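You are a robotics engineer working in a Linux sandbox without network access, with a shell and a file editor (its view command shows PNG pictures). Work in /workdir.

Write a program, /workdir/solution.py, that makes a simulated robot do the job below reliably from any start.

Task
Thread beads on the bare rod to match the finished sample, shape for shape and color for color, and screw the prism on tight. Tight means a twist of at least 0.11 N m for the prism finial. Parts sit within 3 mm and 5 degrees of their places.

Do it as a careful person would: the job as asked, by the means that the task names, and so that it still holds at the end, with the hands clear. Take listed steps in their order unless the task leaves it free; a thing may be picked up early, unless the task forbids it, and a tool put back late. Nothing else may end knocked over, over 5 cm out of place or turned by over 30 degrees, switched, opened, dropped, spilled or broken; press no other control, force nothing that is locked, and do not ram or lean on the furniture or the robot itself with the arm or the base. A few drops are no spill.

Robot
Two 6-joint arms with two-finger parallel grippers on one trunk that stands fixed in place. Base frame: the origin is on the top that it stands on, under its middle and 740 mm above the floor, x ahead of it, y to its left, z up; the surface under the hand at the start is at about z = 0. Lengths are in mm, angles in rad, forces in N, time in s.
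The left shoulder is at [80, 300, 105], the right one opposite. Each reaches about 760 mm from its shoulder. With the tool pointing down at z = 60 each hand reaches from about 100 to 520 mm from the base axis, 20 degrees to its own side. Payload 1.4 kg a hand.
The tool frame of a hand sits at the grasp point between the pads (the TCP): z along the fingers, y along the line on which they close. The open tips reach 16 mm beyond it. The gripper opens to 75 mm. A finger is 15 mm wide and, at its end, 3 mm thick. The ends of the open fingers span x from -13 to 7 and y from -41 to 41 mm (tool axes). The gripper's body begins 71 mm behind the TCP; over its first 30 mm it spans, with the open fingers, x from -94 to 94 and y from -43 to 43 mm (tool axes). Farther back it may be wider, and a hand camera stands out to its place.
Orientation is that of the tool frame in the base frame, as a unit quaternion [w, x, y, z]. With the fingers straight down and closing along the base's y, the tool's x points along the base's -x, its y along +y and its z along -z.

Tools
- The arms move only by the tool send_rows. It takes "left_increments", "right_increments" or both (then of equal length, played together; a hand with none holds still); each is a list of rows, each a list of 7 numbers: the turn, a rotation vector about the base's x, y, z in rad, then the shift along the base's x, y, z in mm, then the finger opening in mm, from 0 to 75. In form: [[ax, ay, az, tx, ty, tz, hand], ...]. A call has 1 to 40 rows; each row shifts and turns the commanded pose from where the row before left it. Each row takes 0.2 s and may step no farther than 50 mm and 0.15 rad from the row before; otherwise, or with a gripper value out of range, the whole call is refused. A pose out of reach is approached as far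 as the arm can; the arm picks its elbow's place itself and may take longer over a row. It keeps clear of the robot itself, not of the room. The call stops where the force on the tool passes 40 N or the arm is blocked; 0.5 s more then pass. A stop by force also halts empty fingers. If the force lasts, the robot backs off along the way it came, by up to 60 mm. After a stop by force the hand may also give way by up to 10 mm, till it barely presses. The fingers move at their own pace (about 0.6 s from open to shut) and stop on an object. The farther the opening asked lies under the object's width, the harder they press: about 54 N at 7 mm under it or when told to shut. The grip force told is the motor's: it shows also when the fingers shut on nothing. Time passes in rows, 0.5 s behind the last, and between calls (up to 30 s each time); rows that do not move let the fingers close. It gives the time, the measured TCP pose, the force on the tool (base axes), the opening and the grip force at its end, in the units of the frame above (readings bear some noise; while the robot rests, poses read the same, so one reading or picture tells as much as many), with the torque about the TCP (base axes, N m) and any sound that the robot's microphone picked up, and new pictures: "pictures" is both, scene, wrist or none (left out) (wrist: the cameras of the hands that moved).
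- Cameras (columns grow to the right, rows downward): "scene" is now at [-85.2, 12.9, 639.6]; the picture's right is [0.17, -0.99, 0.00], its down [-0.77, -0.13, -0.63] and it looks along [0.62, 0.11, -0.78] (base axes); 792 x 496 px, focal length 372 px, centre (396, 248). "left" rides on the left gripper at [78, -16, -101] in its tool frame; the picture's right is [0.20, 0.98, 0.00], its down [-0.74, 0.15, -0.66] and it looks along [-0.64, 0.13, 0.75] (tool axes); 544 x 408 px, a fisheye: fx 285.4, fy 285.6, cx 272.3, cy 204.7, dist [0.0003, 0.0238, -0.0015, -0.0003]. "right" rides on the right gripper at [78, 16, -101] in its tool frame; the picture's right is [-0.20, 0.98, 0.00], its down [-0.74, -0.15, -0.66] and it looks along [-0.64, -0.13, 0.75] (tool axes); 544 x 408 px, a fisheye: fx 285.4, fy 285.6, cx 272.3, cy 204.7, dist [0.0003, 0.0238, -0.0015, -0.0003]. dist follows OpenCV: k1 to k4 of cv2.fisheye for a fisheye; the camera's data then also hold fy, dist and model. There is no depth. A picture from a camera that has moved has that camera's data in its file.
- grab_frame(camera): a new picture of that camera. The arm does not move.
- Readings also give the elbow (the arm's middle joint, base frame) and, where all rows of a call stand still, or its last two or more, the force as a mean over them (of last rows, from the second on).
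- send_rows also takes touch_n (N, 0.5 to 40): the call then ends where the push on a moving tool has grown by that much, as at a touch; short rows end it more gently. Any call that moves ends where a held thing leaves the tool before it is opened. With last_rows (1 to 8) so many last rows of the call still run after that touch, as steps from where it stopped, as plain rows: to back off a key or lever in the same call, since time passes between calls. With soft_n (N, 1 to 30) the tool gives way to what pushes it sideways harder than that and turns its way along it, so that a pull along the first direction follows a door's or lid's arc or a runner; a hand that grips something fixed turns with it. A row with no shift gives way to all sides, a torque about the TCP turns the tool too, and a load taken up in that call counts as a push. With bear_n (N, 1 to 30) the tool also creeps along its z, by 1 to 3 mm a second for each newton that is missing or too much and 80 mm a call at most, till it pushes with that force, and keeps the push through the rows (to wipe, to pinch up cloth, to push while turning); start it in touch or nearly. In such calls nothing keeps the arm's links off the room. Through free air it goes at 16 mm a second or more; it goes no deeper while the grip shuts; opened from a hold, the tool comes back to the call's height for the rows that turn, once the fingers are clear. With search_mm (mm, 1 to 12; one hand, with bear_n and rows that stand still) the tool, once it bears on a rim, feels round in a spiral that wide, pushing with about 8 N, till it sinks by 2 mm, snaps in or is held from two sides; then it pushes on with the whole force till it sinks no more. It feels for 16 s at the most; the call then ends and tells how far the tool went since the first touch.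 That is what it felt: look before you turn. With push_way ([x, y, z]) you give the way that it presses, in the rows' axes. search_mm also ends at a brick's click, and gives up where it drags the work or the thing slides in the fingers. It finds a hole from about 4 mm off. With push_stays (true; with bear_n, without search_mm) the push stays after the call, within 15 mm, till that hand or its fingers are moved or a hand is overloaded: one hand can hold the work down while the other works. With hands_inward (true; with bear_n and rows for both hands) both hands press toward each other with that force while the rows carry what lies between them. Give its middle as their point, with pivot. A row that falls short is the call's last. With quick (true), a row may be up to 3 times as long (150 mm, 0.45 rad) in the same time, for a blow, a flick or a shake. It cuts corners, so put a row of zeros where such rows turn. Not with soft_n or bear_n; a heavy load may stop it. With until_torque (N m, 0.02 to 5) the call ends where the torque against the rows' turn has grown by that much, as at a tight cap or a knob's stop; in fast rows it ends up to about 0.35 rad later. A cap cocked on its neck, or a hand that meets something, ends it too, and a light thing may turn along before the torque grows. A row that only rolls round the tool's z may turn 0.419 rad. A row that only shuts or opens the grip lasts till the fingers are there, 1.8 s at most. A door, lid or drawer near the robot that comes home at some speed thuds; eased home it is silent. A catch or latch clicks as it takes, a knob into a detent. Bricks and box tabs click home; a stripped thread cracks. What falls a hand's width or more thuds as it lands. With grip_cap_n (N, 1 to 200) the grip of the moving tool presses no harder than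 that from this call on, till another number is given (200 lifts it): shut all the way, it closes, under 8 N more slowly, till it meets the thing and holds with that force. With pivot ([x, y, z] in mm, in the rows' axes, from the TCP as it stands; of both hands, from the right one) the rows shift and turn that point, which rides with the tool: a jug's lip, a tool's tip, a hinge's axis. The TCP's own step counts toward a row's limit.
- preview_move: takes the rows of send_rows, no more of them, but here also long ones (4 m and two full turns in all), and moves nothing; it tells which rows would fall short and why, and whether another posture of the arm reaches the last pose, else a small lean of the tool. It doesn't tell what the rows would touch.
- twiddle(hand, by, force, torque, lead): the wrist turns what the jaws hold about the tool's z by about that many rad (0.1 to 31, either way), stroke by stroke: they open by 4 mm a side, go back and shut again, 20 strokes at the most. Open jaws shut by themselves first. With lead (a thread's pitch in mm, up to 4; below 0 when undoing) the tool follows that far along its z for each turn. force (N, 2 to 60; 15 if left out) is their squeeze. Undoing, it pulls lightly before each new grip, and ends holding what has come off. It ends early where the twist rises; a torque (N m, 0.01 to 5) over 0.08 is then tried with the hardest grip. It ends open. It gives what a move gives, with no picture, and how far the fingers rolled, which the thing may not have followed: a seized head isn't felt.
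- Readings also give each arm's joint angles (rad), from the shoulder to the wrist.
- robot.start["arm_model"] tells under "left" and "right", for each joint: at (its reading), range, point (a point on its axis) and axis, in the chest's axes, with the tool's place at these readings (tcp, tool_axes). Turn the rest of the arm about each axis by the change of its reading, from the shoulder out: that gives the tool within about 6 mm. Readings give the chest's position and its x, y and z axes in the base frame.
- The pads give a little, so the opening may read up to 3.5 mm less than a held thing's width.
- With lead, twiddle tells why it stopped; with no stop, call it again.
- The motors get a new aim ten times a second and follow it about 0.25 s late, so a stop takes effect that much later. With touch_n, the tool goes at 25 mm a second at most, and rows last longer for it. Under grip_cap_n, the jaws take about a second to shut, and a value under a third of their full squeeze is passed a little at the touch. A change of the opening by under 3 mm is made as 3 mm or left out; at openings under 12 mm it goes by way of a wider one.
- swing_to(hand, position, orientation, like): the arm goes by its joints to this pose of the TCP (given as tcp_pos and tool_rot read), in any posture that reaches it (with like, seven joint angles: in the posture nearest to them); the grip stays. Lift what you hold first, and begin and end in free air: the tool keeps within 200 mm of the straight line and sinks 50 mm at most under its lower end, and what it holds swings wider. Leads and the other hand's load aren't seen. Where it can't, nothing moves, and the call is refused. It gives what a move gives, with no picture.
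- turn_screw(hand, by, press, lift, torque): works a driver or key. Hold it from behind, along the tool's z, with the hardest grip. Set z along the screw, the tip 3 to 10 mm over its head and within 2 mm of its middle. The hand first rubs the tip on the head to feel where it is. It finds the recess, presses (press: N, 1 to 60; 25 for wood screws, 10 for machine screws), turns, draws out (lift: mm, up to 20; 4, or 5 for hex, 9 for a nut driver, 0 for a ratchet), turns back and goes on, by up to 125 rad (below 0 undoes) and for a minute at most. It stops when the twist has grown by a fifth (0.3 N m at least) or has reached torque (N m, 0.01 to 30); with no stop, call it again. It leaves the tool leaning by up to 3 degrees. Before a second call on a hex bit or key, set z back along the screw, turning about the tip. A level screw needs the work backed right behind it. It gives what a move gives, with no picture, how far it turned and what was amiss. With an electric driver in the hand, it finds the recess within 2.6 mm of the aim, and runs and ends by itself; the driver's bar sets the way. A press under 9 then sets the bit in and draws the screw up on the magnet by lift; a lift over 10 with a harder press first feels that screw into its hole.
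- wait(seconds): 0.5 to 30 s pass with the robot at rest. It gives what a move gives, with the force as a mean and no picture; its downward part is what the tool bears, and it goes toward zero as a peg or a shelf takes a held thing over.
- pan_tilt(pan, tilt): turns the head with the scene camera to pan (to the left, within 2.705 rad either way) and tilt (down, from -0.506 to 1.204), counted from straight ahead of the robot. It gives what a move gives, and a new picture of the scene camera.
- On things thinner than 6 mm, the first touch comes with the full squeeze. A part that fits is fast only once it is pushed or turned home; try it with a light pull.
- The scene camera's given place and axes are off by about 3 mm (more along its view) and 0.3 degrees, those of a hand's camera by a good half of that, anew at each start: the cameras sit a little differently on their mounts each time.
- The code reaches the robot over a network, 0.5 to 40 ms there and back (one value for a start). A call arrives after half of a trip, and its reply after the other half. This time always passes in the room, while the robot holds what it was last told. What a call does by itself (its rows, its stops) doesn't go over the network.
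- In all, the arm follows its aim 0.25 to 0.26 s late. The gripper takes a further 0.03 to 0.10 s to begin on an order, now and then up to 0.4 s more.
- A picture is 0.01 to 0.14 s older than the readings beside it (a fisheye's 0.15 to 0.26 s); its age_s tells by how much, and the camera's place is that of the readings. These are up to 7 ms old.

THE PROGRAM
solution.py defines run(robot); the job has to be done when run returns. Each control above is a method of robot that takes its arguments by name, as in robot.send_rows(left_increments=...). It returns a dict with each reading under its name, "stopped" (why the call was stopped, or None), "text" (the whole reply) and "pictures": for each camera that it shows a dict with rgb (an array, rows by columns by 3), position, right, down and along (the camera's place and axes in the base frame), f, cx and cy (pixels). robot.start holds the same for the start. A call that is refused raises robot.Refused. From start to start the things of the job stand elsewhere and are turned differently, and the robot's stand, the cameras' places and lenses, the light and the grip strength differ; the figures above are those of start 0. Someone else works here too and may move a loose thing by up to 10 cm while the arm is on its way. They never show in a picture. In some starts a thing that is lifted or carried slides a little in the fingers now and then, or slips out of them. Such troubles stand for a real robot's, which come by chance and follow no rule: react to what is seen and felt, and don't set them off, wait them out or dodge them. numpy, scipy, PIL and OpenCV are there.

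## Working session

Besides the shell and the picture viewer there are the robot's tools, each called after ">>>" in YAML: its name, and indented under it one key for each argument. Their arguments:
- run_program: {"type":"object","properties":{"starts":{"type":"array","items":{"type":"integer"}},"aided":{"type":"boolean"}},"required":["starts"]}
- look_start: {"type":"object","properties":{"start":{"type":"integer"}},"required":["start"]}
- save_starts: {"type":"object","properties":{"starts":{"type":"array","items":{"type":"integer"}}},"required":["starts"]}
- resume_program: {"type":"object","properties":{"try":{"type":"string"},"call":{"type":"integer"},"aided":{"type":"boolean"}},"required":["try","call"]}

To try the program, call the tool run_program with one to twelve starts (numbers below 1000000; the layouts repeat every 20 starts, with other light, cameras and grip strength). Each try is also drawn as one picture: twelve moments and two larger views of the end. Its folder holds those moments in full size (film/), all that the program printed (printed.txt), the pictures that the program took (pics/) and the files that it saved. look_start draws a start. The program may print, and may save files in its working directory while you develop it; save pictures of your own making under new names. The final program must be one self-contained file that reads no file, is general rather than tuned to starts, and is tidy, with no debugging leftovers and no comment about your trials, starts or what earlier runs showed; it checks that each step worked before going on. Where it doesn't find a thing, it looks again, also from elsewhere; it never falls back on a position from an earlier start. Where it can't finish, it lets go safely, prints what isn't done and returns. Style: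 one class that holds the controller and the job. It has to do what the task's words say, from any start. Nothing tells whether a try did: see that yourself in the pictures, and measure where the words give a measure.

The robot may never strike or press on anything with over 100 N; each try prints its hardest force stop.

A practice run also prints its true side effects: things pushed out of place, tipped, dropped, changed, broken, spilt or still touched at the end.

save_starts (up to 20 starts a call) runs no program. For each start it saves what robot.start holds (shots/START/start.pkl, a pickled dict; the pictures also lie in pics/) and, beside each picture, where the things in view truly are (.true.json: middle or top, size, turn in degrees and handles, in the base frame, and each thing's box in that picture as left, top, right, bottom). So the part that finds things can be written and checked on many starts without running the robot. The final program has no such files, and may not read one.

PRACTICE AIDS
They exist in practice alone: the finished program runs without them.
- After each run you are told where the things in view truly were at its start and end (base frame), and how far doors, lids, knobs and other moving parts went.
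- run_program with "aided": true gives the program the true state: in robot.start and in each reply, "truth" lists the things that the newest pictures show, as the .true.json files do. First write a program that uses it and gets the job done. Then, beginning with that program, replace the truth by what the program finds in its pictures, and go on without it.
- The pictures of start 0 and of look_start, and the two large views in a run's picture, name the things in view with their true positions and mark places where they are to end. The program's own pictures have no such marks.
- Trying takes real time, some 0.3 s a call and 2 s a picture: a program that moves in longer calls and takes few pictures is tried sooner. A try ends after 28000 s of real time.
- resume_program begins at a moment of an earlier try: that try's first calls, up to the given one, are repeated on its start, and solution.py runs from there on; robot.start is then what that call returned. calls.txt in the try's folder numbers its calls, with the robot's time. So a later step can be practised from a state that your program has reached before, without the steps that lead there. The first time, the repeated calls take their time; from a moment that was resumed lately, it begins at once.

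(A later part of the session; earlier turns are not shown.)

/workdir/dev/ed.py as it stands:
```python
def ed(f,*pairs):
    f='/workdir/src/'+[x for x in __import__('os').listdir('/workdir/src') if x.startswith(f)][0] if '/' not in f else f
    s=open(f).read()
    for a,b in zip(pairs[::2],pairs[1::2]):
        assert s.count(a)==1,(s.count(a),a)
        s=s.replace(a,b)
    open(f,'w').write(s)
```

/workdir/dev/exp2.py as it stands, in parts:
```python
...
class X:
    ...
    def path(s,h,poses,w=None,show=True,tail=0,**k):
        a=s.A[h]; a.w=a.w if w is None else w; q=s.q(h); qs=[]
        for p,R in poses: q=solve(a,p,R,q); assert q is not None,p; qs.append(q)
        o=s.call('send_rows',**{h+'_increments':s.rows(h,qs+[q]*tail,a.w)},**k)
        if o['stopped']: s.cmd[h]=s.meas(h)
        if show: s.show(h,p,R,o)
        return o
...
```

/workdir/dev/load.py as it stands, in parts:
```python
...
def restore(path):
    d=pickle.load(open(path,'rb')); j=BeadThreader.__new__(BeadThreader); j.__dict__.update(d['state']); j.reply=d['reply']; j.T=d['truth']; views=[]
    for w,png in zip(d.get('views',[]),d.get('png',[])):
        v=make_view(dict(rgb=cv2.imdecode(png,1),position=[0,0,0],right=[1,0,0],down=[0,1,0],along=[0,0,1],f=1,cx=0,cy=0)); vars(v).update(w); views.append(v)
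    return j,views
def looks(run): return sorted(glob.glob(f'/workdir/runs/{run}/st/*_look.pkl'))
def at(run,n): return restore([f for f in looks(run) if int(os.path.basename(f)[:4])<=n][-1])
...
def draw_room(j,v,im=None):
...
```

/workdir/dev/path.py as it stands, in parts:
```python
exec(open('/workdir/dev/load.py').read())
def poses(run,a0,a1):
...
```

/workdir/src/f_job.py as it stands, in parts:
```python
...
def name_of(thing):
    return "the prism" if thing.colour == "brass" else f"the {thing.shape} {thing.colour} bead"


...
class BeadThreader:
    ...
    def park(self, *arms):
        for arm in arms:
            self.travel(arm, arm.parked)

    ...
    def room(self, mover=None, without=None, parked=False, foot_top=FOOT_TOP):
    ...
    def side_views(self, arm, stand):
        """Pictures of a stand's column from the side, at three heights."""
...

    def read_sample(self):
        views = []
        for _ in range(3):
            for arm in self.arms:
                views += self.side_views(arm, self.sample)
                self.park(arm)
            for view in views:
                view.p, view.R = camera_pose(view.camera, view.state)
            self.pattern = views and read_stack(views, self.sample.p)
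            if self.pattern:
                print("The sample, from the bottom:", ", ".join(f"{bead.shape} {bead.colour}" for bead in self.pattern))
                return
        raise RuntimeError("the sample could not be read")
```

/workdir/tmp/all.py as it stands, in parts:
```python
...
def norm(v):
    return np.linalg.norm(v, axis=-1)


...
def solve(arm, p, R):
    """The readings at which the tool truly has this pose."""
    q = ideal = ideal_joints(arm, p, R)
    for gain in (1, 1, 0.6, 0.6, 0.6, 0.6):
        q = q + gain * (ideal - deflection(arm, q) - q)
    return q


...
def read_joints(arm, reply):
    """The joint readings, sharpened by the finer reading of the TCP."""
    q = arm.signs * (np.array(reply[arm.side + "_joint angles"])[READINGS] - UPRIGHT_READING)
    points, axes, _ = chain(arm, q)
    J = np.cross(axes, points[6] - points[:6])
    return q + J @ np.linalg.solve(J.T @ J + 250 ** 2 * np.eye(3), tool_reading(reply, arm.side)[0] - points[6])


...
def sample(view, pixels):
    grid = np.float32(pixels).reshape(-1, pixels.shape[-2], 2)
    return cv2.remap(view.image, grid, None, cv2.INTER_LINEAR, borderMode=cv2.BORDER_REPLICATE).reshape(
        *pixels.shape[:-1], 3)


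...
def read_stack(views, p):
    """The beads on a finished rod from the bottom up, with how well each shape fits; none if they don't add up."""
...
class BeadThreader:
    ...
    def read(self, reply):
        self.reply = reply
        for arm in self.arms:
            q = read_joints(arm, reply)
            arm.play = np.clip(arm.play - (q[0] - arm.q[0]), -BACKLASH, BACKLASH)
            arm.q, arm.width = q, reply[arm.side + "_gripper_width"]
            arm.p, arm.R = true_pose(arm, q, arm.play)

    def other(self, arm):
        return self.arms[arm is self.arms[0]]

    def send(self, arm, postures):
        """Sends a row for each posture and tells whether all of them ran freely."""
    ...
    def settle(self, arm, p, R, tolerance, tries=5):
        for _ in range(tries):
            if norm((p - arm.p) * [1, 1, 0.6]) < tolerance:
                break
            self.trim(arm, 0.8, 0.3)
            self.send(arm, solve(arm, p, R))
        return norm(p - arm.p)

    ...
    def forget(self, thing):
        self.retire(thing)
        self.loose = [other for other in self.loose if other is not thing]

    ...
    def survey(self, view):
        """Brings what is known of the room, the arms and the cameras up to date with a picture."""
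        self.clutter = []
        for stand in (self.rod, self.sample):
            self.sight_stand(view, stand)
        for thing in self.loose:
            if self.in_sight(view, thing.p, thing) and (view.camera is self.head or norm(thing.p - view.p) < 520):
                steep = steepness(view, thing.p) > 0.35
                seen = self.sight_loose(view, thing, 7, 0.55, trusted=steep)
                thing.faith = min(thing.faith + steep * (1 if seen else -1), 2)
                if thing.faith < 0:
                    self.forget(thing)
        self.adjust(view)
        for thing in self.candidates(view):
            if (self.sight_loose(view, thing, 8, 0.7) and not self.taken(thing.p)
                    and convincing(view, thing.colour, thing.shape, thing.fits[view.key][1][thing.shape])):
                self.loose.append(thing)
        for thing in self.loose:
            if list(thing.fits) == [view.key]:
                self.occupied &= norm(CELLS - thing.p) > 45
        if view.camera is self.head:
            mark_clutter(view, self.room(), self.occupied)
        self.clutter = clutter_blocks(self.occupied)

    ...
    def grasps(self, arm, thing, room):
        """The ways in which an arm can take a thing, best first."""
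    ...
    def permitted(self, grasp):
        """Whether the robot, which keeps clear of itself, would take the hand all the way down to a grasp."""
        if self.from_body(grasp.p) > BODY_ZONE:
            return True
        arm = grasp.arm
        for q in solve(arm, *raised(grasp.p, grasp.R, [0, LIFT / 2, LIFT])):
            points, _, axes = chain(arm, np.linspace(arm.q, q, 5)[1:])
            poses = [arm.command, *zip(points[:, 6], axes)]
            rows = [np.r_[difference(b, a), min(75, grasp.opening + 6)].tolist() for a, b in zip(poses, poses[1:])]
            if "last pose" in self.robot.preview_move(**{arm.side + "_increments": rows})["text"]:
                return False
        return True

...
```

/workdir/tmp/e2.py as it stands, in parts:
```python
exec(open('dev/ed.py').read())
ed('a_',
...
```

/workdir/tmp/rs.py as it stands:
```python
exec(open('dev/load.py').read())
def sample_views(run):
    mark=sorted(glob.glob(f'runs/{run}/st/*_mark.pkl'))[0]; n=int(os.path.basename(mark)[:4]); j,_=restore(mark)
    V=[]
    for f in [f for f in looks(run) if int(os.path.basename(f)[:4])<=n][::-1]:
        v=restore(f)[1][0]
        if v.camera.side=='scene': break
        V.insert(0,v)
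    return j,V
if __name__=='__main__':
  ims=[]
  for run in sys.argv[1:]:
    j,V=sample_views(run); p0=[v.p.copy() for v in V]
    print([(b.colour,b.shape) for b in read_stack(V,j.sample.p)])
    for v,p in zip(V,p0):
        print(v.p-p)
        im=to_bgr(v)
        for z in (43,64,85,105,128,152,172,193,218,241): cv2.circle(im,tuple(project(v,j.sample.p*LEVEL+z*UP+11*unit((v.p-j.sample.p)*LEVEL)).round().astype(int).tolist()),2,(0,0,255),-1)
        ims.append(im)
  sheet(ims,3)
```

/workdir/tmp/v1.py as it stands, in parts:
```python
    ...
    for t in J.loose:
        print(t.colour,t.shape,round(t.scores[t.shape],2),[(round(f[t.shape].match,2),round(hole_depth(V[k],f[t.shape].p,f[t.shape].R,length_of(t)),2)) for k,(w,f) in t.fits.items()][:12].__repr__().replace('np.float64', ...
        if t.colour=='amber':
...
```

View /workdir/tmp/m.png

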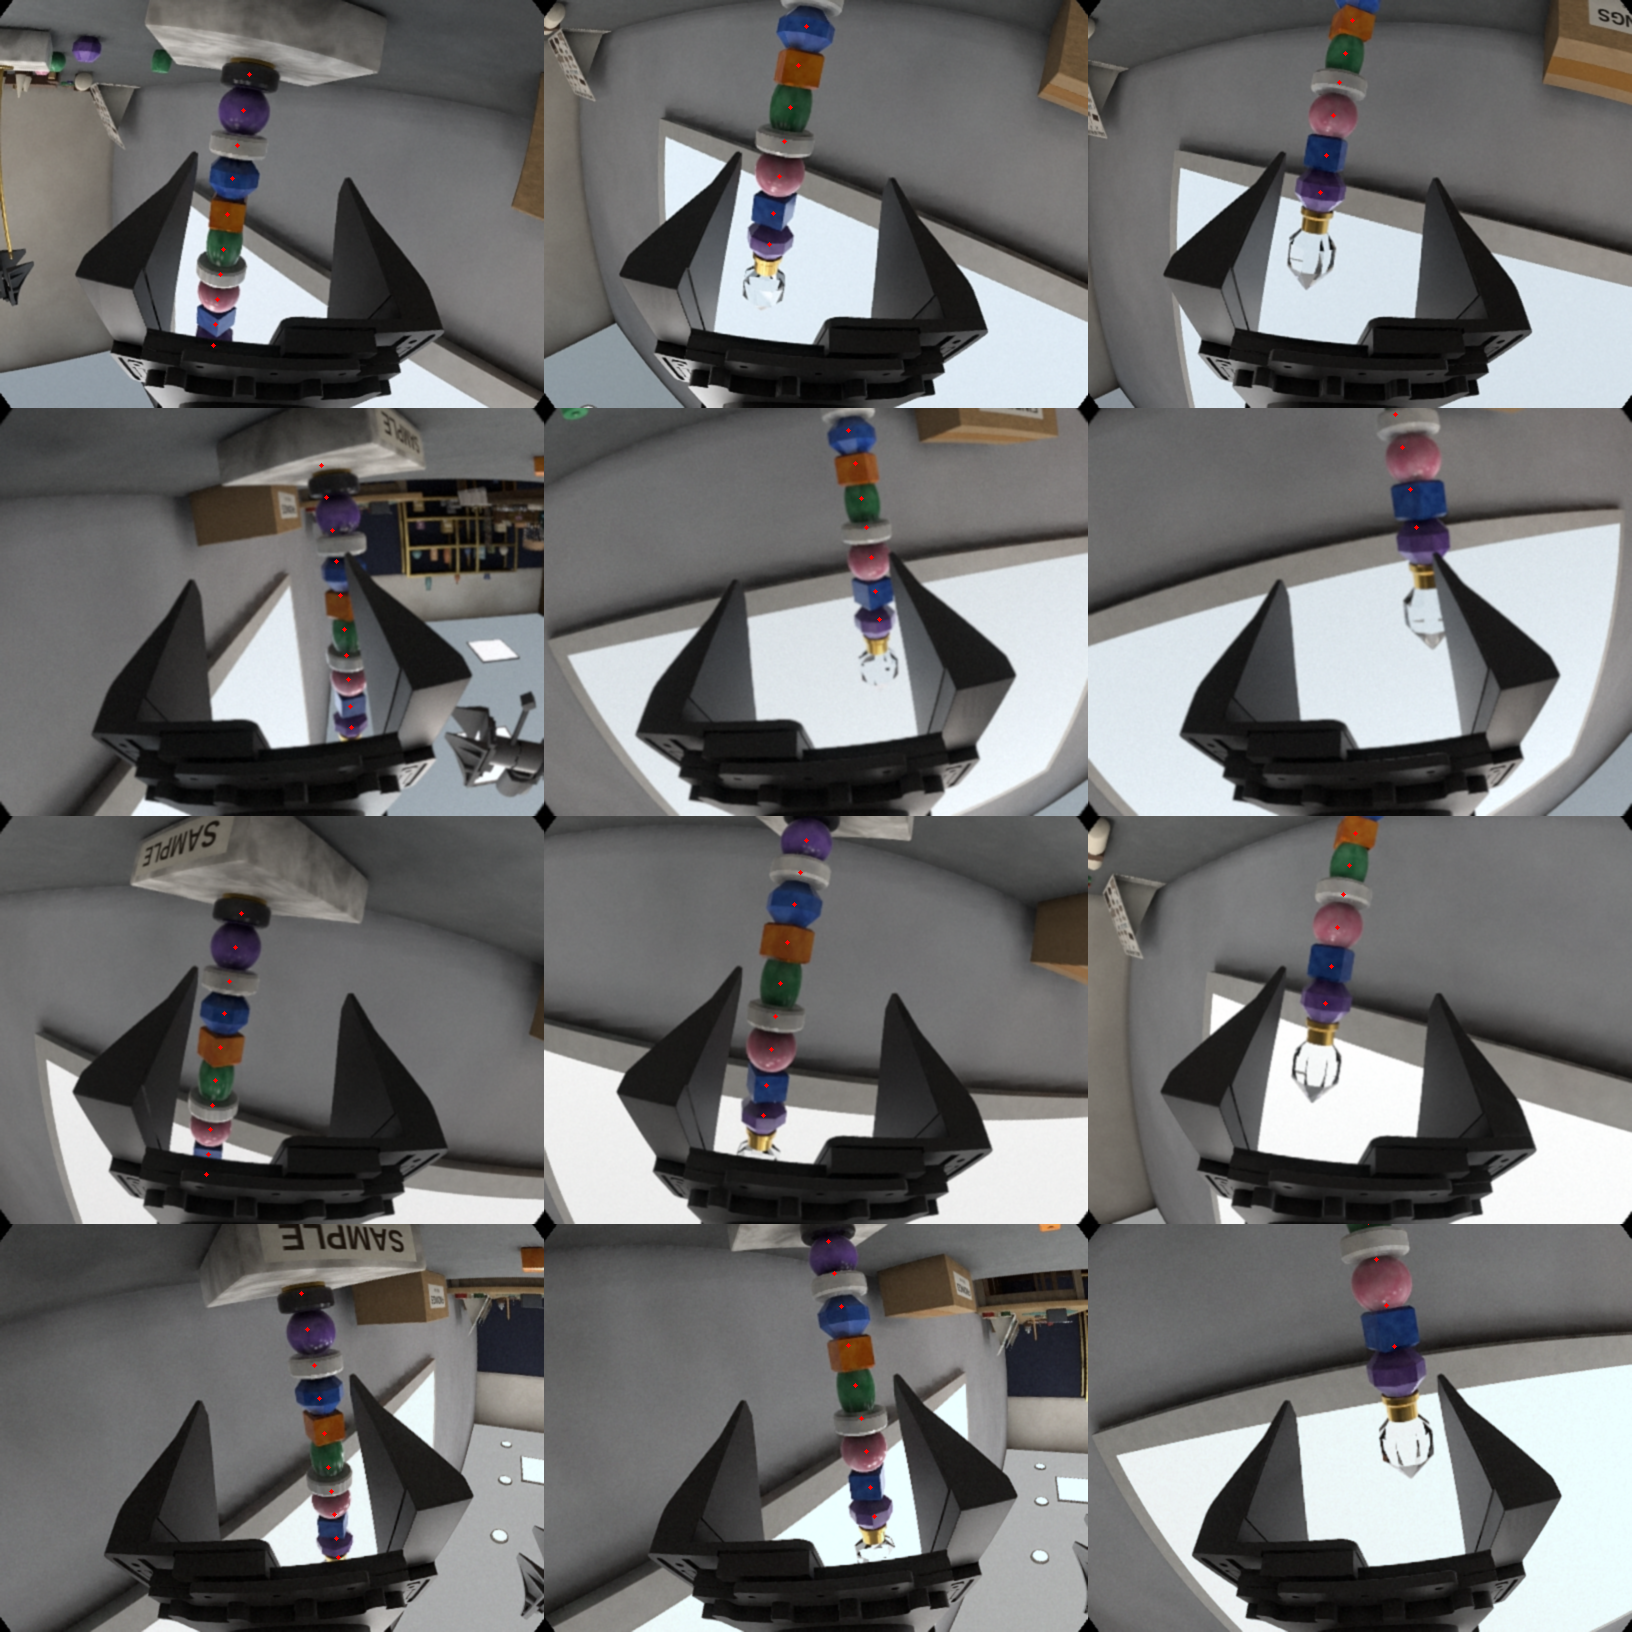

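```bash
cd /workdir && cat > tmp/rs2.py <<'EOF'
__name__='x'
exec(open('tmp/rs.py').read())
G=[('black', 'flat'), ('violet', 'round'), ('white', 'flat'), ('blue', 'faceted'), ('amber', 'cube'), ('green', 'barrel'), ('white', 'flat'), ('pink', 'round'), ('blue', 'cube'), ('violet', 'faceted')]
for d in sorted(glob.glob('runs/032_*')+glob.glob('runs/030_*')+glob.glob('runs/028_*')):
    run=d[5:]
    try: j,V=sample_views(run)
    except Exception as e: print(run,e); continue
    o=[]
    for h in('left','right'):
        W=[v for v in V if v.camera.side==h]; B=read_stack(W,j.sample.p) if W else []
        N=[(b.colour,b.shape) for b in B]
        o.append((len(W),'ok' if N==G else [n for n,g in zip(N,G) if n!=g],min([round(float(np.diff(sorted(list(b.scores.values()) + [0])[-2:])[0]), 2) for b in B],default=0),round(min([b.scores[b.shape] for b in B],default=0),2)))
    print(run,o,flush=True)
EOF
time python3 tmp/rs2.py | sed 's/np.float64//g'
```

```text
028_start25 [(3, 'ok', 0.2, (0.49)), (3, 'ok', 0.17, (0.45))]
028_start30 list index out of range
028_start32 list index out of range
028_start33 [(3, 'ok', 0.14, (0.4)), (3, 'ok', 0.24, (0.45))]
028_start34 [(3, 'ok', 0.2, (0.46)), (3, 'ok', 0.11, (0.39))]
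028_start36 list index out of range
028_start39 list index out of range
028_start51 list index out of range
030_start30 [(3, 'ok', 0.2, (0.41)), (3, 'ok', 0.22, (0.45))]
030_start32 [(3, 'ok', 0.18, (0.42)), (3, 'ok', 0.09, (0.47))]
030_start36 [(3, 'ok', 0.18, (0.56)), (3, 'ok', 0.18, (0.58))]
030_start39 [(3, 'ok', 0.23, (0.57)), (3, 'ok', 0.02, (0.51))]
030_start42 [(3, 'ok', 0.12, (0.45)), (3, 'ok', 0.21, (0.43))]
030_start46 [(3, 'ok', 0.24, (0.53)), (3, 'ok', 0.18, (0.33))]
030_start48 [(3, 'ok', 0.19, (0.46)), (3, 'ok', 0.06, (0.47))]
030_start51 [(3, 'ok', 0.18, (0.56)), (3, 'ok', 0.17, (0.38))]
032_start40 [(3, 'ok', 0.25, (0.37)), (3, 'ok', 0.0, (0.4))]
032_start41 [(3, 'ok', 0.17, (0.47)), (3, 'ok', 0.13, (0.39))]
032_start43 [(3, 'ok', 0.1, (0.5)), (3, 'ok', 0.13, (0.46))]
032_start44 [(3, 'ok', 0.16, (0.38)), (3, 'ok', 0.05, (0.52))]
032_start49 [(3, 'ok', 0.16, (0.42)), (3, 'ok', 0.19, (0.43))]
032_start55 [(3, 'ok', 0.22, (0.43)), (3, 'ok', 0.19, (0.45))]
032_start57 [(3, 'ok', 0.14, (0.45)), (3, 'ok', 0.13, (0.48))]
032_start58 [(3, 'ok', 0.19, (0.37)), (3, 'ok', 0.0, (0.51))]
032_start62 [(3, 'ok', 0.23, (0.5)), (3, [], 0, 0)]
032_start67 [(3, 'ok', 0.17, (0.37)), (3, [('pink', 'cube'), ('blue', 'faceted')], 0.03, (0.31))]
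032_start68 [(3, 'ok', 0.17, (0.45)), (3, 'ok', 0.15, (0.4))]
032_start71 [(3, 'ok', 0.16, (0.5)), (3, 'ok', 0.23, (0.49))]
real	0m59.954s
user	0m59.857s
sys	0m0.186s
```

```bash
cd /workdir && grep -v 'stops so far' runs/032_start67/out.txt | sed -n '35,$p' | grep -v 'settle\|  rod\|  load' | cut -c1-200 | head -110
```

```text
[101] TAKEN width 35.2 35.0 [ 3.5  0.  11.1]
[119] ENTER None [  0.2  -0.2 -10.2] h -38
  [124] TEXT ['heard: thud']
[128]   SHOWS True 0.53
[128] MOUNTED 1
[132] t=234 survey scene eye [-89.  -5. 636.] n=14 res [0.8 0.5 0.5] med 0.22 loose 13 former 3
[138] t=243 survey right eye [136.  22.  83.] n=4 res [6.4 4.8 0. ] med 2.39 loose 13 former 5
[141] t=246 survey right eye [121.  24. 101.] n=3 res [3.9 2.2 1.4] med 2.20 loose 13 former 5
[144] APPROACH the round violet bead [ 65.2 172.1  14. ] tilt 0 right lean 45 merit 12.2 
  [152] !! take: the fingers did not get hold of the round violet bead
[155] t=264 survey scene eye [-90.  -5. 636.] n=14 res [0.9 0.6 0.5] med 0.25 loose 13 former 7
[158] t=272 survey right eye [91. 26. 99.] n=7 res [3.2 1.3 1.2] med 0.33 loose 13 former 7
[164] t=277 survey right eye [200.  83.  82.] n=4 res [1.7 0.  0. ] med 0.01 loose 13 former 8
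[167] t=281 survey right eye [178.  63. 102.] n=3 res [0.9 0.8 0.4] med 0.79 loose 13 former 8
[176] t=286 survey right eye [211. 107.  85.] n=2 res [1.3 0. ] med 0.65 loose 13 former 8
[179] APPROACH the round violet bead [ 65.6 163.5  14. ] tilt 0 right lean 45 merit 11.5 
  [186] !! take: the fingers did not get hold of the round violet bead
[189] t=304 survey scene eye [-90.  -5. 636.] n=14 res [0.7 0.5 0.4] med 0.27 loose 13 former 8
[196] t=313 survey right eye [178.  47.  87.] n=3 res [1.1 0.4 0.3] med 0.37 loose 13 former 8
[199] APPROACH the round violet bead [ 68.1 162.5  14. ] tilt 0 right lean 45 merit 8.3 
  [207] !! take: the fingers did not get hold of the round violet bead
[210] t=330 survey scene eye [-90.  -5. 636.] n=14 res [0.6 0.5 0.4] med 0.28 loose 13 former 8
[224] t=341 survey left eye [-15. 238. 160.] n=5 res [1.6 0.5 0.4] med 0.45 loose 13 former 8
[256] APPROACH the round violet bead [ 69.1 162.1  14. ] tilt 0 left lean 15 merit 8.5 relay
[262] TAKEN width 29.2 31.0 [ 0.6 -0.   6.9]
[267] PUT [435.6 220.9  14. ]
[270] t=372 survey scene eye [-89.  -5. 635.] n=14 res [0.4 0.4 0.4] med 0.23 loose 13 former 9
[273] t=379 survey left eye [303. 254. 102.] n=3 res [0.3 0.2 0.1] med 0.23 loose 13 former 9
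[276] t=382 survey left eye [290. 244. 106.] n=3 res [0.5 0.5 0.2] med 0.46 loose 13 former 9
[276] APPROACH the round violet bead [435.5 221.1  14. ] tilt 0 left lean 38 merit 14.6 
[282] TAKEN width 29.6 31.0 [-0.8 -0.   5.3]
  [283] TEXT ['stopped in row 5 (left hand): the held thing left the tool; the commanded pose is now the measured one']
  [283] !! send: the round violet bead left the fingers
[286] t=398 survey scene eye [-89.  -5. 635.] n=15 res [0.5 0.4 0.4] med 0.24 loose 14 former 10
[289] t=407 survey right eye [101. 143.  94.] n=7 res [3.7 1.4 1.4] med 0.47 loose 14 former 11
[292] t=412 survey right eye [136.  82.  89.] n=6 res [1.3 1.  0.9] med 0.60 loose 14 former 11
[295] t=417 survey right eye [102. 182.  98.] n=8 res [9.8 1.8 1.5] med 0.91 loose 14 former 11
[298] t=424 survey right eye [235.  25.  95.] n=7 res [3.3 2.8 1.6] med 1.09 loose 13 former 13
[301] t=429 survey right eye [265.  35.  94.] n=6 res [4.7 1.6 1.1] med 0.74 loose 13 former 13
[304] t=436 survey right eye [104. 182. 107.] n=9 res [2.7 2.5 1.7] med 0.99 loose 13 former 13
[308] t=447 survey left eye [151. 196. 175.] n=9 res [0.8 0.6 0.5] med 0.31 loose 13 former 13
[311] t=454 survey left eye [319. 298. 117.] n=7 res [1.3 0.8 0.8] med 0.71 loose 13 former 13
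[314] t=461 survey left eye [151. 228. 160.] n=8 res [0.9 0.9 0.8] med 0.37 loose 13 former 13
[314] APPROACH the round violet bead [242.  162.1  15.5] tilt 33 left lean 15 merit 7.4 relay
[320] TAKEN width 30.4 31.0 [0.1 0.  6.5]
[326] PUT [308.1 327.5  15.5]
[329] t=488 survey scene eye [-88.  -4. 634.] n=14 res [1.3 0.5 0.5] med 0.29 loose 13 former 14
[332] t=495 survey left eye [286. 197. 103.] n=4 res [0.7 0.7 0.2] med 0.47 loose 13 former 14
[335] t=502 survey left eye [181. 412. 113.] n=5 res [1.9 1.1 0.7] med 0.67 loose 13 former 14
[338] t=508 survey left eye [190. 254. 105.] n=3 res [0.9 0.3 0.2] med 0.28 loose 13 former 14
[341] t=514 survey left eye [262. 482. 112.] n=9 res [5.2 1.6 1.6] med 0.73 loose 13 former 14
[344] t=522 survey left eye [312. 291. 199.] n=5 res [0.9 0.8 0.7] med 0.68 loose 13 former 14
[344] APPROACH the round violet bead [311.8 333.4  15.5] tilt 54 left lean -15 merit 14.2 
[351] TAKEN width 29.2 31.0 [ 0.1 -0.   5.8]
[369] ENTER None [-0.1 -0.4 -8.5] h -38
  [374] TEXT ['heard: thud']
[378]   SHOWS True 0.77
[378] MOUNTED 2
[382] t=577 survey scene eye [-88.  -4. 634.] n=13 res [1.7 1.2 0.5] med 0.29 loose 12 former 15
[385] t=584 survey left eye [110. 142. 108.] n=5 res [1.3 0.5 0.3] med 0.32 loose 12 former 15
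[388] t=588 survey left eye [130.  58.  95.] n=2 res [1.1 0.3] med 0.70 loose 12 former 15
[391] t=591 survey left eye [110. 140. 107.] n=5 res [1.1 0.8 0.8] med 0.79 loose 12 former 15
[391] APPROACH the flat white bead [212.8  36.    7. ] tilt 0 left lean 38 merit 14.5 
[398] TAKEN width 35.2 35.0 [ 2.7  0.  11.2]
[416] ENTER None [-0.3  0.1 -7.7] h -37
  [421] TEXT ['heard: thud']
[425]   SHOWS True 0.68
[425] MOUNTED 3
[429] t=646 survey scene eye [-88.  -4. 634.] n=12 res [1.7 1.2 0.5] med 0.31 loose 11 former 16
[435] t=654 survey left eye [166. 343. 196.] n=1 res [1.3] med 1.28 loose 11 former 16
[438] APPROACH the faceted blue bead [160.2 385.1  13. ] tilt 0 left lean -15 merit 9.4 relay
[444] TAKEN width 30.0 29.8 [-0.2 -0.   6.4]
[450] PUT [322.7 253.9  13. ]
[453] t=680 survey scene eye [-88.  -4. 633.] n=13 res [1.7 1.1 0.5] med 0.27 loose 11 former 17
[456] t=687 survey left eye [238. 137. 101.] n=4 res [0.9 0.5 0.5] med 0.50 loose 11 former 17
[459] t=694 survey left eye [240. 378. 107.] n=5 res [2.6 0.4 0.3] med 0.32 loose 11 former 17
[459] APPROACH the faceted blue bead [323.2 254.4  13. ] tilt 0 left lean 38 merit 13.5 
[465] TAKEN width 30.4 29.8 [-1.3  0.   6.3]
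[485] ENTER None [-0.2  0.2 -7.4] h -37
  [490] TEXT ['heard: thud']
[494]   SHOWS True 0.92
[494] MOUNTED 4
[498] t=748 survey scene eye [-88.  -4. 633.] n=12 res [1.7 1.1 0.5] med 0.33 loose 10 former 18
[501] t=755 survey left eye [352. 434.  95.] n=2 res [1. 1.] med 0.98 loose 10 former 18
  [501] !! approach: no hand can get at the cube amber bead
[504] t=761 survey scene eye [-88.  -4. 633.] n=12 res [1.7 1.1 0.5] med 0.32 loose 10 former 18
[507] t=767 survey left eye [306. 217.  99.] n=2 res [0.4 0.4] med 0.42 loose 10 former 18
  [507] !! approach: no hand can get at the cube amber bead
[510] t=772 survey scene eye [-88.  -4. 633.] n=12 res [1.7 1.1 0.5] med 0.32 loose 10 former 18
[513] t=779 survey left eye [271. 342.  97.] n=2 res [0.5 0.5] med 0.52 loose 10 former 18
  [513] !! approach: no hand can get at the cube amber bead
[516] t=783 survey scene eye [-88.  -4. 633.] n=12 res [1.7 1.1 0.5] med 0.30 loose 10 former 18
[519] t=791 survey left eye [399. 152. 110.] n=3 res [0.4 0.1 0. ] med 0.06 loose 10 former 18
  [519] !! approach: no hand can get at the cube amber bead
[522] t=797 survey scene eye [-88.  -4. 633.] n=12 res [1.7 1.1 0.5] med 0.31 loose 10 former 18
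[525] t=804 survey left eye [274. 276.  98.] n=2 res [0.1 0.1] med 0.06 loose 10 former 18
  [525] !! approach: no hand can get at the cube amber bead
[528] t=808 survey scene eye [-88.  -4. 633.] n=12 res [1.7 1.1 0.5] med 0.32 loose 10 former 18
[531] t=815 survey left eye [302. 390.  96.] n=2 res [0.5 0.5] med 0.50 loose 10 former 18
  [531] !! approach: no hand can get at the cube amber bead
[534] t=820 survey scene eye [-88.  -4. 633.] n=12 res [1.7 1.1 0.5] med 0.31 loose 10 former 18
[537] t=826 survey left eye [349. 177. 100.] n=2 res [0.4 0.4] med 0.40 loose 10 former 18
  [537] !! approach: no hand can get at the cube amber bead
[540] t=831 survey scene eye [-88.  -4. 633.] n=12 res [1.8 1.1 0.5] med 0.31 loose 10 former 18
[543] t=840 survey left eye [391. 461. 118.] n=4 res [1.6 0.5 0.5] med 0.54 loose 10 former 18
  [543] !! approach: no hand can get at the cube amber bead
[546] t=846 survey scene eye [-88.  -4. 633.] n=12 res [1.8 1.1 0.5] med 0.32 loose 10 former 18
[549] t=853 survey left eye [265. 232. 109.] n=2 res [0.7 0.6] med 0.64 loose 10 former 18
  [549] !! approach: no hand can get at the cube amber bead
[552] t=858 survey scene eye [-88.  -4. 633.] n=12 res [1.7 1.1 0.5] med 0.32 loose 10 former 18
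```

```bash
cd /workdir && python3 - <<'EOF'
exec(open('dev/ed.py').read())
s=open('src/f_job.py').read(); i=s.index('    def read_sample(self):')
s=s[:i]+'''    def read_sample(self):
        """Reads the sample with one hand after the other till two readings agree."""
        readings = []
        for arm in 4 * self.arms:
            views = self.side_views(arm, self.sample)
            self.park(arm)
            beads = views and read_stack(views, self.sample.p)
            reading = ", ".join(f"{bead.shape} {bead.colour}" for bead in beads)
            if beads and reading in readings:
                print(f"The sample, from the bottom: {reading}.")
                self.pattern = beads
                return
            readings.append(reading)
        raise RuntimeError("the sample could not be read")
'''
open('src/f_job.py','w').write(s)
# old dumps: convert errors to the new parametrisation
ed('/workdir/dev/load.py',"j.T=d['truth']; views=[]\n","""j.T=d['truth']; views=[]
    if int(path.split('runs/')[1][:3])<=32:
        for a in j.arms: a.errors=a.errors.copy(); a.errors[6:9]-=a.errors[3]*np.array([210,0,-45])
""")
EOF
cat > tmp/a.py <<'EOF'
exec(open('dev/load.py').read())
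j,V=at('032_start67',510); v=V[0]
print(j.sample.p,j.rod.p)
for t in j.loose: print(name_of(t),t.p,t.R[:,2],t.faith)
for k,t in j.T.items(): print(k,[x['centre'] for x in t])
im=draw_room(j,v); j2,V2=at('032_start67',513); im2=draw_room(j2,V2[0]); j3,V3=at('032_start67',519); im3=draw_room(j3,V3[0])
cv2.imwrite('tmp/m.png',np.vstack([cv2.resize(im,(1088,681)),np.hstack([im2,im3])]))
t=[t for t in j.loose if t.colour=='amber' and t.shape=='cube'][0]
for a in j.arms: print(a.side,len(j.grasps(a,t,j.room(a,t,parked=True))))
EOF
python3 tmp/a.py
```

```text
[565.59 134.06  31.  ] [354.68  73.94  31.  ]
the cube amber bead [409.75 304.04  11.  ] [-0.  0.  1.] 2
the prism [76.09 86.52 16.  ] [ 0.88  0.47 -0.  ] 2
the barrel green bead [ 358.25 -207.41   13.  ] [ 0. -0.  1.] 2
the round green bead [351.51 -65.08  14.  ] [ 0. -0.  1.] 2
the cube blue bead [148.48 171.63  11.  ] [0. 0. 1.] 2
the faceted violet bead [90.53  3.88 13.  ] [-0.  0.  1.] 2
the round pink bead [232.46 273.31  14.  ] [-0. -0.  1.] 2
the flat white bead [201.48 -79.11   7.  ] [ 0. -0.  1.] 2
the cube amber bead [409.79 304.09  11.  ] [-0.  0.  1.] 2
the barrel amber bead [224.05 182.93  13.  ] [ 0. -0.  1.] 2
marble foot [[356.0, 71.0, 132.0]]
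flat onyx bead [[356.0, 71.0, 43.0]]
round amethyst bead [[357.0, 71.0, 64.0]]
flat moonstone bead [[203.0, -82.0, 7.0], [356.0, 70.0, 85.0]]
cube amber bead [[412.0, 301.0, 11.0]]
barrel jade bead [[360.0, -210.0, 13.0]]
round rose quartz bead [[235.0, 270.0, 14.0]]
cube lapis bead [[150.0, 169.0, 11.0]]
faceted amethyst bead [[92.0, 2.0, 13.0]]
prism finial [[80.0, 83.0, 17.0]]
square post [[342.0, -420.0, 14.0]]
medium ring cone [[262.0, -355.0, 34.0]]
barrel amber bead [[225.0, 182.0, 13.0]]
bangle bar [[422.0, -460.0, 23.0]]
short ring cone [[267.0, -422.0, 26.0]]
round jade bead [[354.0, -68.0, 14.0]]
finished sample [[567.0, 131.0, 158.0]]
supply carton [[607.0, 490.0, 40.0]]
faceted lapis bead [[356.0, 71.0, 105.0]]
left 0
right 0
```

View /workdir/tmp/m.png

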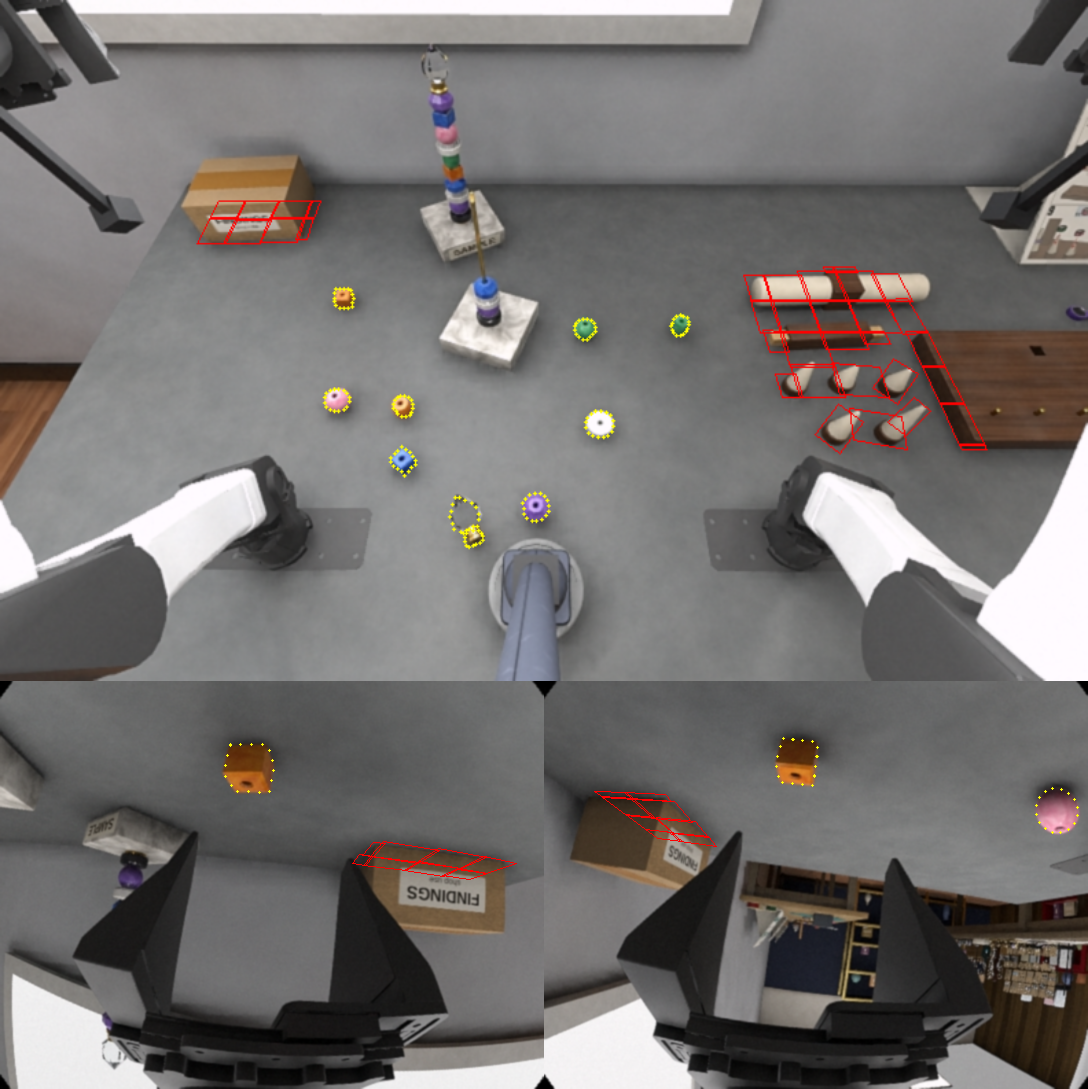

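```bash
cd /workdir && cat dev/moves.py; python3 dev/moves.py 032_start67 032_start62 | cut -c1-220; ls runs/032_start67; tail -20 runs/032_start67/printed.txt | cut -c1-200
```

```text
import pickle,sys,numpy as np
for run in sys.argv[1:]:
    L=pickle.load(open(f'/workdir/runs/{run}/log.pkl','rb')); T={}; out=[]
    for i,(n,k,o) in enumerate(L):
        for t in o.get('truth') or []:
            if t['name'] in('round jade bead','barrel amber bead','finished sample','supply carton','bangle bar','square post','marble foot'):
                c=np.array(t['centre'])
                if t['name'] in T and np.linalg.norm(c-T[t['name']][1])>(8 if 'foot' in t['name'] else 3): out.append(f"{t['name'][:10]} {T[t['name']][0]}-{i+1} {T[t['name']][1][:2]}>{c[:2]}"); T[t['name']]=(i+1,c)
                T[t['name']]=(i+1,T.get(t['name'],(0,c))[1])
    print(run,'; '.join(out[:6]))
032_start67 barrel amb 282-283 [273. 189.]>[227. 180.]
032_start62 
calls.txt
film
film.png
log.pkl
out.txt
pics
printed.txt
solution.py
st
The sample, from the bottom: flat black, round violet, flat white, faceted blue, cube amber, barrel green, flat white, round pink, cube blue, faceted blue
A setback: the fingers did not get hold of the round violet bead.
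A setback: the fingers did not get hold of the round violet bead.
A setback: the fingers did not get hold of the round violet bead.
A setback: the round violet bead left the fingers.
A setback: no hand can get at the cube amber bead.
A setback: no hand can get at the cube amber bead.
A setback: no hand can get at the cube amber bead.
A setback: no hand can get at the cube amber bead.
A setback: no hand can get at the cube amber bead.
A setback: no hand can get at the cube amber bead.
A setback: no hand can get at the cube amber bead.
A setback: no hand can get at the cube amber bead.
A setback: no hand can get at the cube amber bead.
A setback: no hand can get at the cube amber bead.
A setback: no hand can get at the cube amber bead.
A setback: no hand can get at the cube amber bead.
A setback: no hand can get at the cube amber bead.
A setback: no hand can get at the cube amber bead.
Stopped, because no hand can get at the cube amber bead. Not done: the cube amber bead, the barrel green bead, the flat white bead, the round pink bead, the cube blue bead, the faceted blue bead, the 
```

```bash
cd /workdir && cat > dev/slips.py <<'EOF'
import pickle,sys,glob,numpy as np
for run in sys.argv[1:]:
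    try: L=pickle.load(open(f'{run}/log.pkl','rb'))
    except Exception: continue
    for i,(n,k,o) in enumerate(L):
        if 'left the tool' in o['text']:
            h='left' if 'left_increments' in k else 'right'; p=np.array(o[h+'_tcp_pos'])
            g=max(m for m in range(i) if L[m][1].get('grip_cap_n')==40); pg=np.array(L[g][2][h+'_tcp_pos'])
            def T(a,b,step):
                for m in range(a,b,step):
                    for t in L[m][2].get('truth') or []: yield m,t
            name=next((t['name'] for m,t in T(g,0,-1) if np.linalg.norm(np.array(t['centre'])-pg)<30),'?')
            after=[(m-i,t['centre']) for m,t in T(i,min(i+6,len(L)),1) if t['name']==name]
            print(run[-11:],i+1,'+',i-g,name,'w',L[g][2][h+'_gripper_width'],'F',L[g][2][h+'_grasp_force'],o['text'].split('\n')[0][:18],'of',len(k[h+'_increments']),'at',p.round(),after[:2] if 'moon' in name else after[:1],after[-1:])
EOF
python3 dev/slips.py runs/02[2-9]_* runs/03*
```

```text
022_start37 102 + 2 flat onyx bead w 35.6 F 32.5 t: 217.0 of 15 at [ 321. -126.  145.] [(0, [331.0, -129.0, 7.0])] [(5, [331.0, -129.0, 7.0])]
030_start32 152 + 1 round amethyst bead w 31.5 F 38.2 t: 264.4 of 7 at [320. -47.  78.] [(0, [456.0, -76.0, 15.0])] [(5, [455.0, -95.0, 15.0])]
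030_start42 107 + 1 flat onyx bead w 33.4 F 33.6 t: 193.1 of 7 at [ 187. -172.   80.] [(0, [201.0, -174.0, 7.0])] [(5, [201.0, -174.0, 7.0])]
030_start42 340 + 1 cube amber bead w 21.5 F 33.1 t: 550.3 of 8 at [357. 206.  71.] [(0, [373.0, 205.0, 11.0])] [(5, [373.0, 205.0, 11.0])]
030_start46 262 + 2 faceted lapis bead w 30.0 F 33.6 t: 399.4 of 16 at [420. 109. 231.] [(0, [476.0, 139.0, 15.0])] [(5, [477.0, 139.0, 15.0])]
030_start48 150 + 2 round amethyst bead w 31.2 F 33.1 t: 266.2 of 13 at [280. 109. 139.] [(0, [188.0, 157.0, 15.0])] [(5, [193.0, 154.0, 15.0])]
030_start48 351 + 1 flat moonstone bead w 33.3 F 33.0 t: 499.6 of 7 at [ 343. -199.   78.] [(0, [352.0, -206.0, 7.0]), (0, [261.0, 221.0, 7.0])] [(5, [261.0, 221.0, 7.0])]
030_start48 783 + 1 prism finial w 33.1 F 32.1 t: 1074.0 of 7 at [110.  38.  73.] [(0, [105.0, 39.0, 16.0])] [(5, [105.0, 39.0, 16.0])]
032_start43 394 + 2 flat moonstone bead w 35.6 F 36.1 t: 630.0 of 13 at [ 235. -121.  238.] [(0, [270.0, -137.0, 7.0]), (0, [149.0, -75.0, 85.0])] [(5, [149.0, -75.0, 85.0])]
032_start58 512 + 2 cube lapis bead w 21.2 F 34.7 t: 799.1 of 15 at [391. 259. 138.] [(0, [381.0, 321.0, 11.0])] [(5, [381.0, 321.0, 11.0])]
032_start67 283 + 2 round amethyst bead w 29.6 F 33.0 t: 394.3 of 13 at [422. 161. 182.] [(0, [245.0, 160.0, 16.0])] [(5, [245.0, 160.0, 16.0])]
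032_start71 382 + 1 flat moonstone bead w 35.0 F 33.9 t: 603.1 of 6 at [ 501. -133.   57.] [(0, [502.0, -122.0, 7.0]), (0, [303.0, 40.0, 85.0])] [(5, [303.0, 40.0, 85.0])]
032_start71 399 + 2 flat moonstone bead w 33.0 F 37.5 t: 630.0 of 16 at [355.  23. 356.] [(0, [500.0, 96.0, 9.0]), (0, [303.0, 40.0, 85.0])] [(5, [303.0, 40.0, 85.0])]
```

```bash
cd /workdir && python3 - <<'EOF'
exec(open('dev/ed.py').read())
ed('f_','''                if thing.faith < 0:
                    self.forget(thing)
''','''                listed_twice = sum(norm(other.p - thing.p) < 10 for other in self.loose) > 1
                if thing.faith < 0 or listed_twice:
                    self.forget(thing)
''','''            self.send(arm, solve(arm, p, R))
        return norm''','''            if not self.send(arm, solve(arm, p, R)):
                break
        return norm''')
import pickle,numpy as np
L=pickle.load(open('runs/032_start62/log.pkl','rb'))
for i,(n,k,o) in enumerate(L):
    if o.get('stopped') or 'leant' in o['text'] and n!='preview_move':
        h='left' if 'left_increments' in k else 'right'
        print(i+1,h,len(k[h+'_increments']),o['stopped'],o[h+'_tcp_pos'],o[h+'_force'],o[h+'_joint angles'],[l[:200] for l in o['text'].split('\n') if 'stop' in l or 'leant' in l])
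EOF
grep -v 'stops so far' runs/032_start62/out.txt | sed -n '175,225p' | cut -c1-200
```

```text
235 right 1 stopped in row 1 (right hand): the force on the tool passed its limit at 42 N (the readings are from after the stop); the commanded pose is now the measured one [278.2, -132.8, 4.1] [-0.9, -0.9, 1.3] [0.806, -0.166, 0.0, 2.55, 0.229, 1.916, 0.367] ['stops so far: 1, the hardest at 42 N', 'stopped in row 1 (right hand): the force on the tool passed its limit at 42 N (the readings are from after the stop); the commanded pose is now the measured one']
236 right 1 stopped in row 1 (right hand): the force on the tool passed its limit at 44 N (the readings are from after the stop); the commanded pose is now the measured one [277.5, -133.1, 4.5] [-0.7, -0.5, 0.8] [0.806, -0.166, 0.0, 2.546, 0.237, 1.918, 0.372] ['stops so far: 2, the hardest at 44 N', 'stopped in row 1 (right hand): the force on the tool passed its limit at 44 N (the readings are from after the stop); the commanded pose is now the measured one']
237 right 1 stopped in row 1 (right hand): the force on the tool passed its limit at 46 N (the readings are from after the stop); the commanded pose is now the measured one [277.0, -133.6, 4.7] [-1.5, -0.7, 2.6] [0.81, -0.166, 0.0, 2.545, 0.243, 1.923, 0.374] ['stops so far: 3, the hardest at 46 N', 'stopped in row 1 (right hand): the force on the tool passed its limit at 46 N (the readings are from after the stop); the commanded pose is now the measured one']
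[470] MOUNTED 6
[474] t=741 survey scene eye [-88.  -1. 634.] n=9 res [1.6 0.5 0.4] med 0.22 loose 7 former 20
[477] t=747 survey right eye [ 353. -180.  210.] n=3 res [6.5 2.1 0. ] med 2.14 loose 7 former 20
[482] t=758 survey left eye [383. 122. 219.] n=5 res [1.1 0.7 0.7] med 0.71 loose 7 former 20
[485] t=765 survey left eye [350. 338. 262.] n=2 res [0.5 0.4] med 0.45 loose 7 former 20
[489] t=774 survey left eye [262. 104. 229.] n=4 res [0.7 0.5 0.3] med 0.40 loose 7 former 20
[493] t=784 survey right eye [169.  52. 223.] n=5 res [1.2 0.9 0.6] med 0.64 loose 7 former 20
[496] t=791 survey right eye [ 248. -132.  209.] n=4 res [8.7 0.  0. ] med 0.00 loose 7 former 23
[500] t=801 survey left eye [136.  17. 274.] n=7 res [2.4 1.7 0.5] med 0.45 loose 7 former 23
[503] t=808 survey left eye [311. 392. 242.] n=2 res [0.5 0.3] med 0.37 loose 7 former 23
[507] t=819 survey right eye [230.  76. 231.] n=2 res [3.3 0.9] med 2.07 loose 7 former 23
[510] t=826 survey right eye [ 331. -286.  222.] n=0 res [] med 0.00 loose 7 former 23
[514] t=837 survey left eye [313. 124. 281.] n=1 res [0.3] med 0.29 loose 7 former 23
[518] t=848 survey right eye [322.  42. 190.] n=1 res [7.1] med 7.06 loose 7 former 23
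[521] t=852 survey right eye [ 382. -105.  204.] n=0 res [] med 0.00 loose 7 former 23
[525] t=861 survey left eye [364.  89. 256.] n=2 res [0. 0.] med 0.00 loose 7 former 25
[528] t=869 survey left eye [404. 326. 237.] n=0 res [] med 0.00 loose 7 former 25
[532] t=877 survey right eye [ 373. -340.  209.] n=0 res [] med 0.00 loose 7 former 25
[536] t=886 survey left eye [ 91. 121. 246.] n=4 res [0.9 0.6 0.5] med 0.58 loose 7 former 25
[540] t=898 survey right eye [ 89.   6. 218.] n=4 res [3.2 0.1 0. ] med 0.03 loose 7 former 28
[543] t=903 survey right eye [ 167. -155.  221.] n=3 res [0. 0. 0.] med 0.00 loose 7 former 29
[547] t=916 survey left eye [ 31. -81. 221.] n=6 res [0.7 0.5 0.4] med 0.42 loose 7 former 29
[550] t=924 survey left eye [ 92. 468. 244.] n=0 res [] med 0.00 loose 7 former 29
[554] t=934 survey right eye [  55. -437.  208.] n=2 res [0. 0.] med 0.00 loose 7 former 31
  [560] !! travel: the left arm found no free way
[564] t=958 survey scene eye [-88.  -1. 634.] n=9 res [0.6 0.3 0.3] med 0.17 loose 7 former 31
[567] t=964 survey right eye [ 380. -206.  220.] n=4 res [7.6 4.1 0. ] med 2.04 loose 7 former 31
[571] t=974 survey left eye [391. 161. 241.] n=5 res [0.9 0.4 0.3] med 0.31 loose 7 former 31
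[574] t=979 survey left eye [316. 295. 295.] n=2 res [0.6 0.4] med 0.49 loose 7 former 31
[578] t=989 survey left eye [291.  77. 261.] n=4 res [0.4 0.1 0.1] med 0.14 loose 7 former 31
[582] t=1000 survey right eye [184.  83. 184.] n=4 res [0.9 0.8 0.8] med 0.78 loose 7 former 31
[585] t=1008 survey right eye [ 233. -141.  230.] n=5 res [3.2 1.4 0.7] med 0.67 loose 7 former 33
[589] t=1018 survey left eye [146.  32. 288.] n=6 res [0.5 0.5 0.3] med 0.23 loose 7 former 33
[592] t=1026 survey left eye [338. 333. 270.] n=1 res [0.1] med 0.06 loose 7 former 33
[596] t=1038 survey right eye [ 345. -300.  235.] n=1 res [1.] med 1.00 loose 8 former 33
[600] t=1049 survey left eye [305. 147. 269.] n=1 res [0.1] med 0.14 loose 8 former 33
[604] t=1058 survey right eye [ 372. -100.  237.] n=1 res [6.9] med 6.88 loose 8 former 33
[607] t=1062 survey right eye [ 396. -123.  176.] n=0 res [] med 0.00 loose 8 former 33
[611] t=1071 survey left eye [375.  45. 217.] n=1 res [2.1] med 2.13 loose 7 former 33
[614] t=1080 survey left eye [437. 326. 206.] n=0 res [] med 0.00 loose 7 former 33
[618] t=1088 survey right eye [ 398. -319.  205.] n=0 res [] med 0.00 loose 7 former 33
[622] t=1097 survey left eye [100. 126. 235.] n=3 res [1.  0.5 0.1] med 0.45 loose 7 former 33
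[626] t=1108 survey right eye [ 71.  12. 208.] n=2 res [1.1 0.1] med 0.62 loose 7 former 33
[629] t=1113 survey right eye [ 149. -169.  222.] n=3 res [1.4 0.6 0.3] med 0.61 loose 7 former 33
[633] t=1127 survey left eye [ 31. -67. 216.] n=6 res [1.6 1.5 1.2] med 1.18 loose 7 former 33
[636] t=1137 survey left eye [ 69. 403. 230.] n=0 res [] med 0.00 loose 7 former 33
[640] t=1147 survey right eye [  98. -452.  222.] n=1 res [2.] med 2.00 loose 7 former 33
  [641] !! approach: the next piece was not found
[643] t=1154 survey scene eye [-88.  -0. 633.] n=9 res [0.9 0.6 0.5] med 0.32 loose 7 former 33
  [643] !! approach: the next piece was not found
[645] t=1156 survey scene eye [-88.  -0. 633.] n=9 res [0.9 0.6 0.5] med 0.30 loose 7 former 33
```

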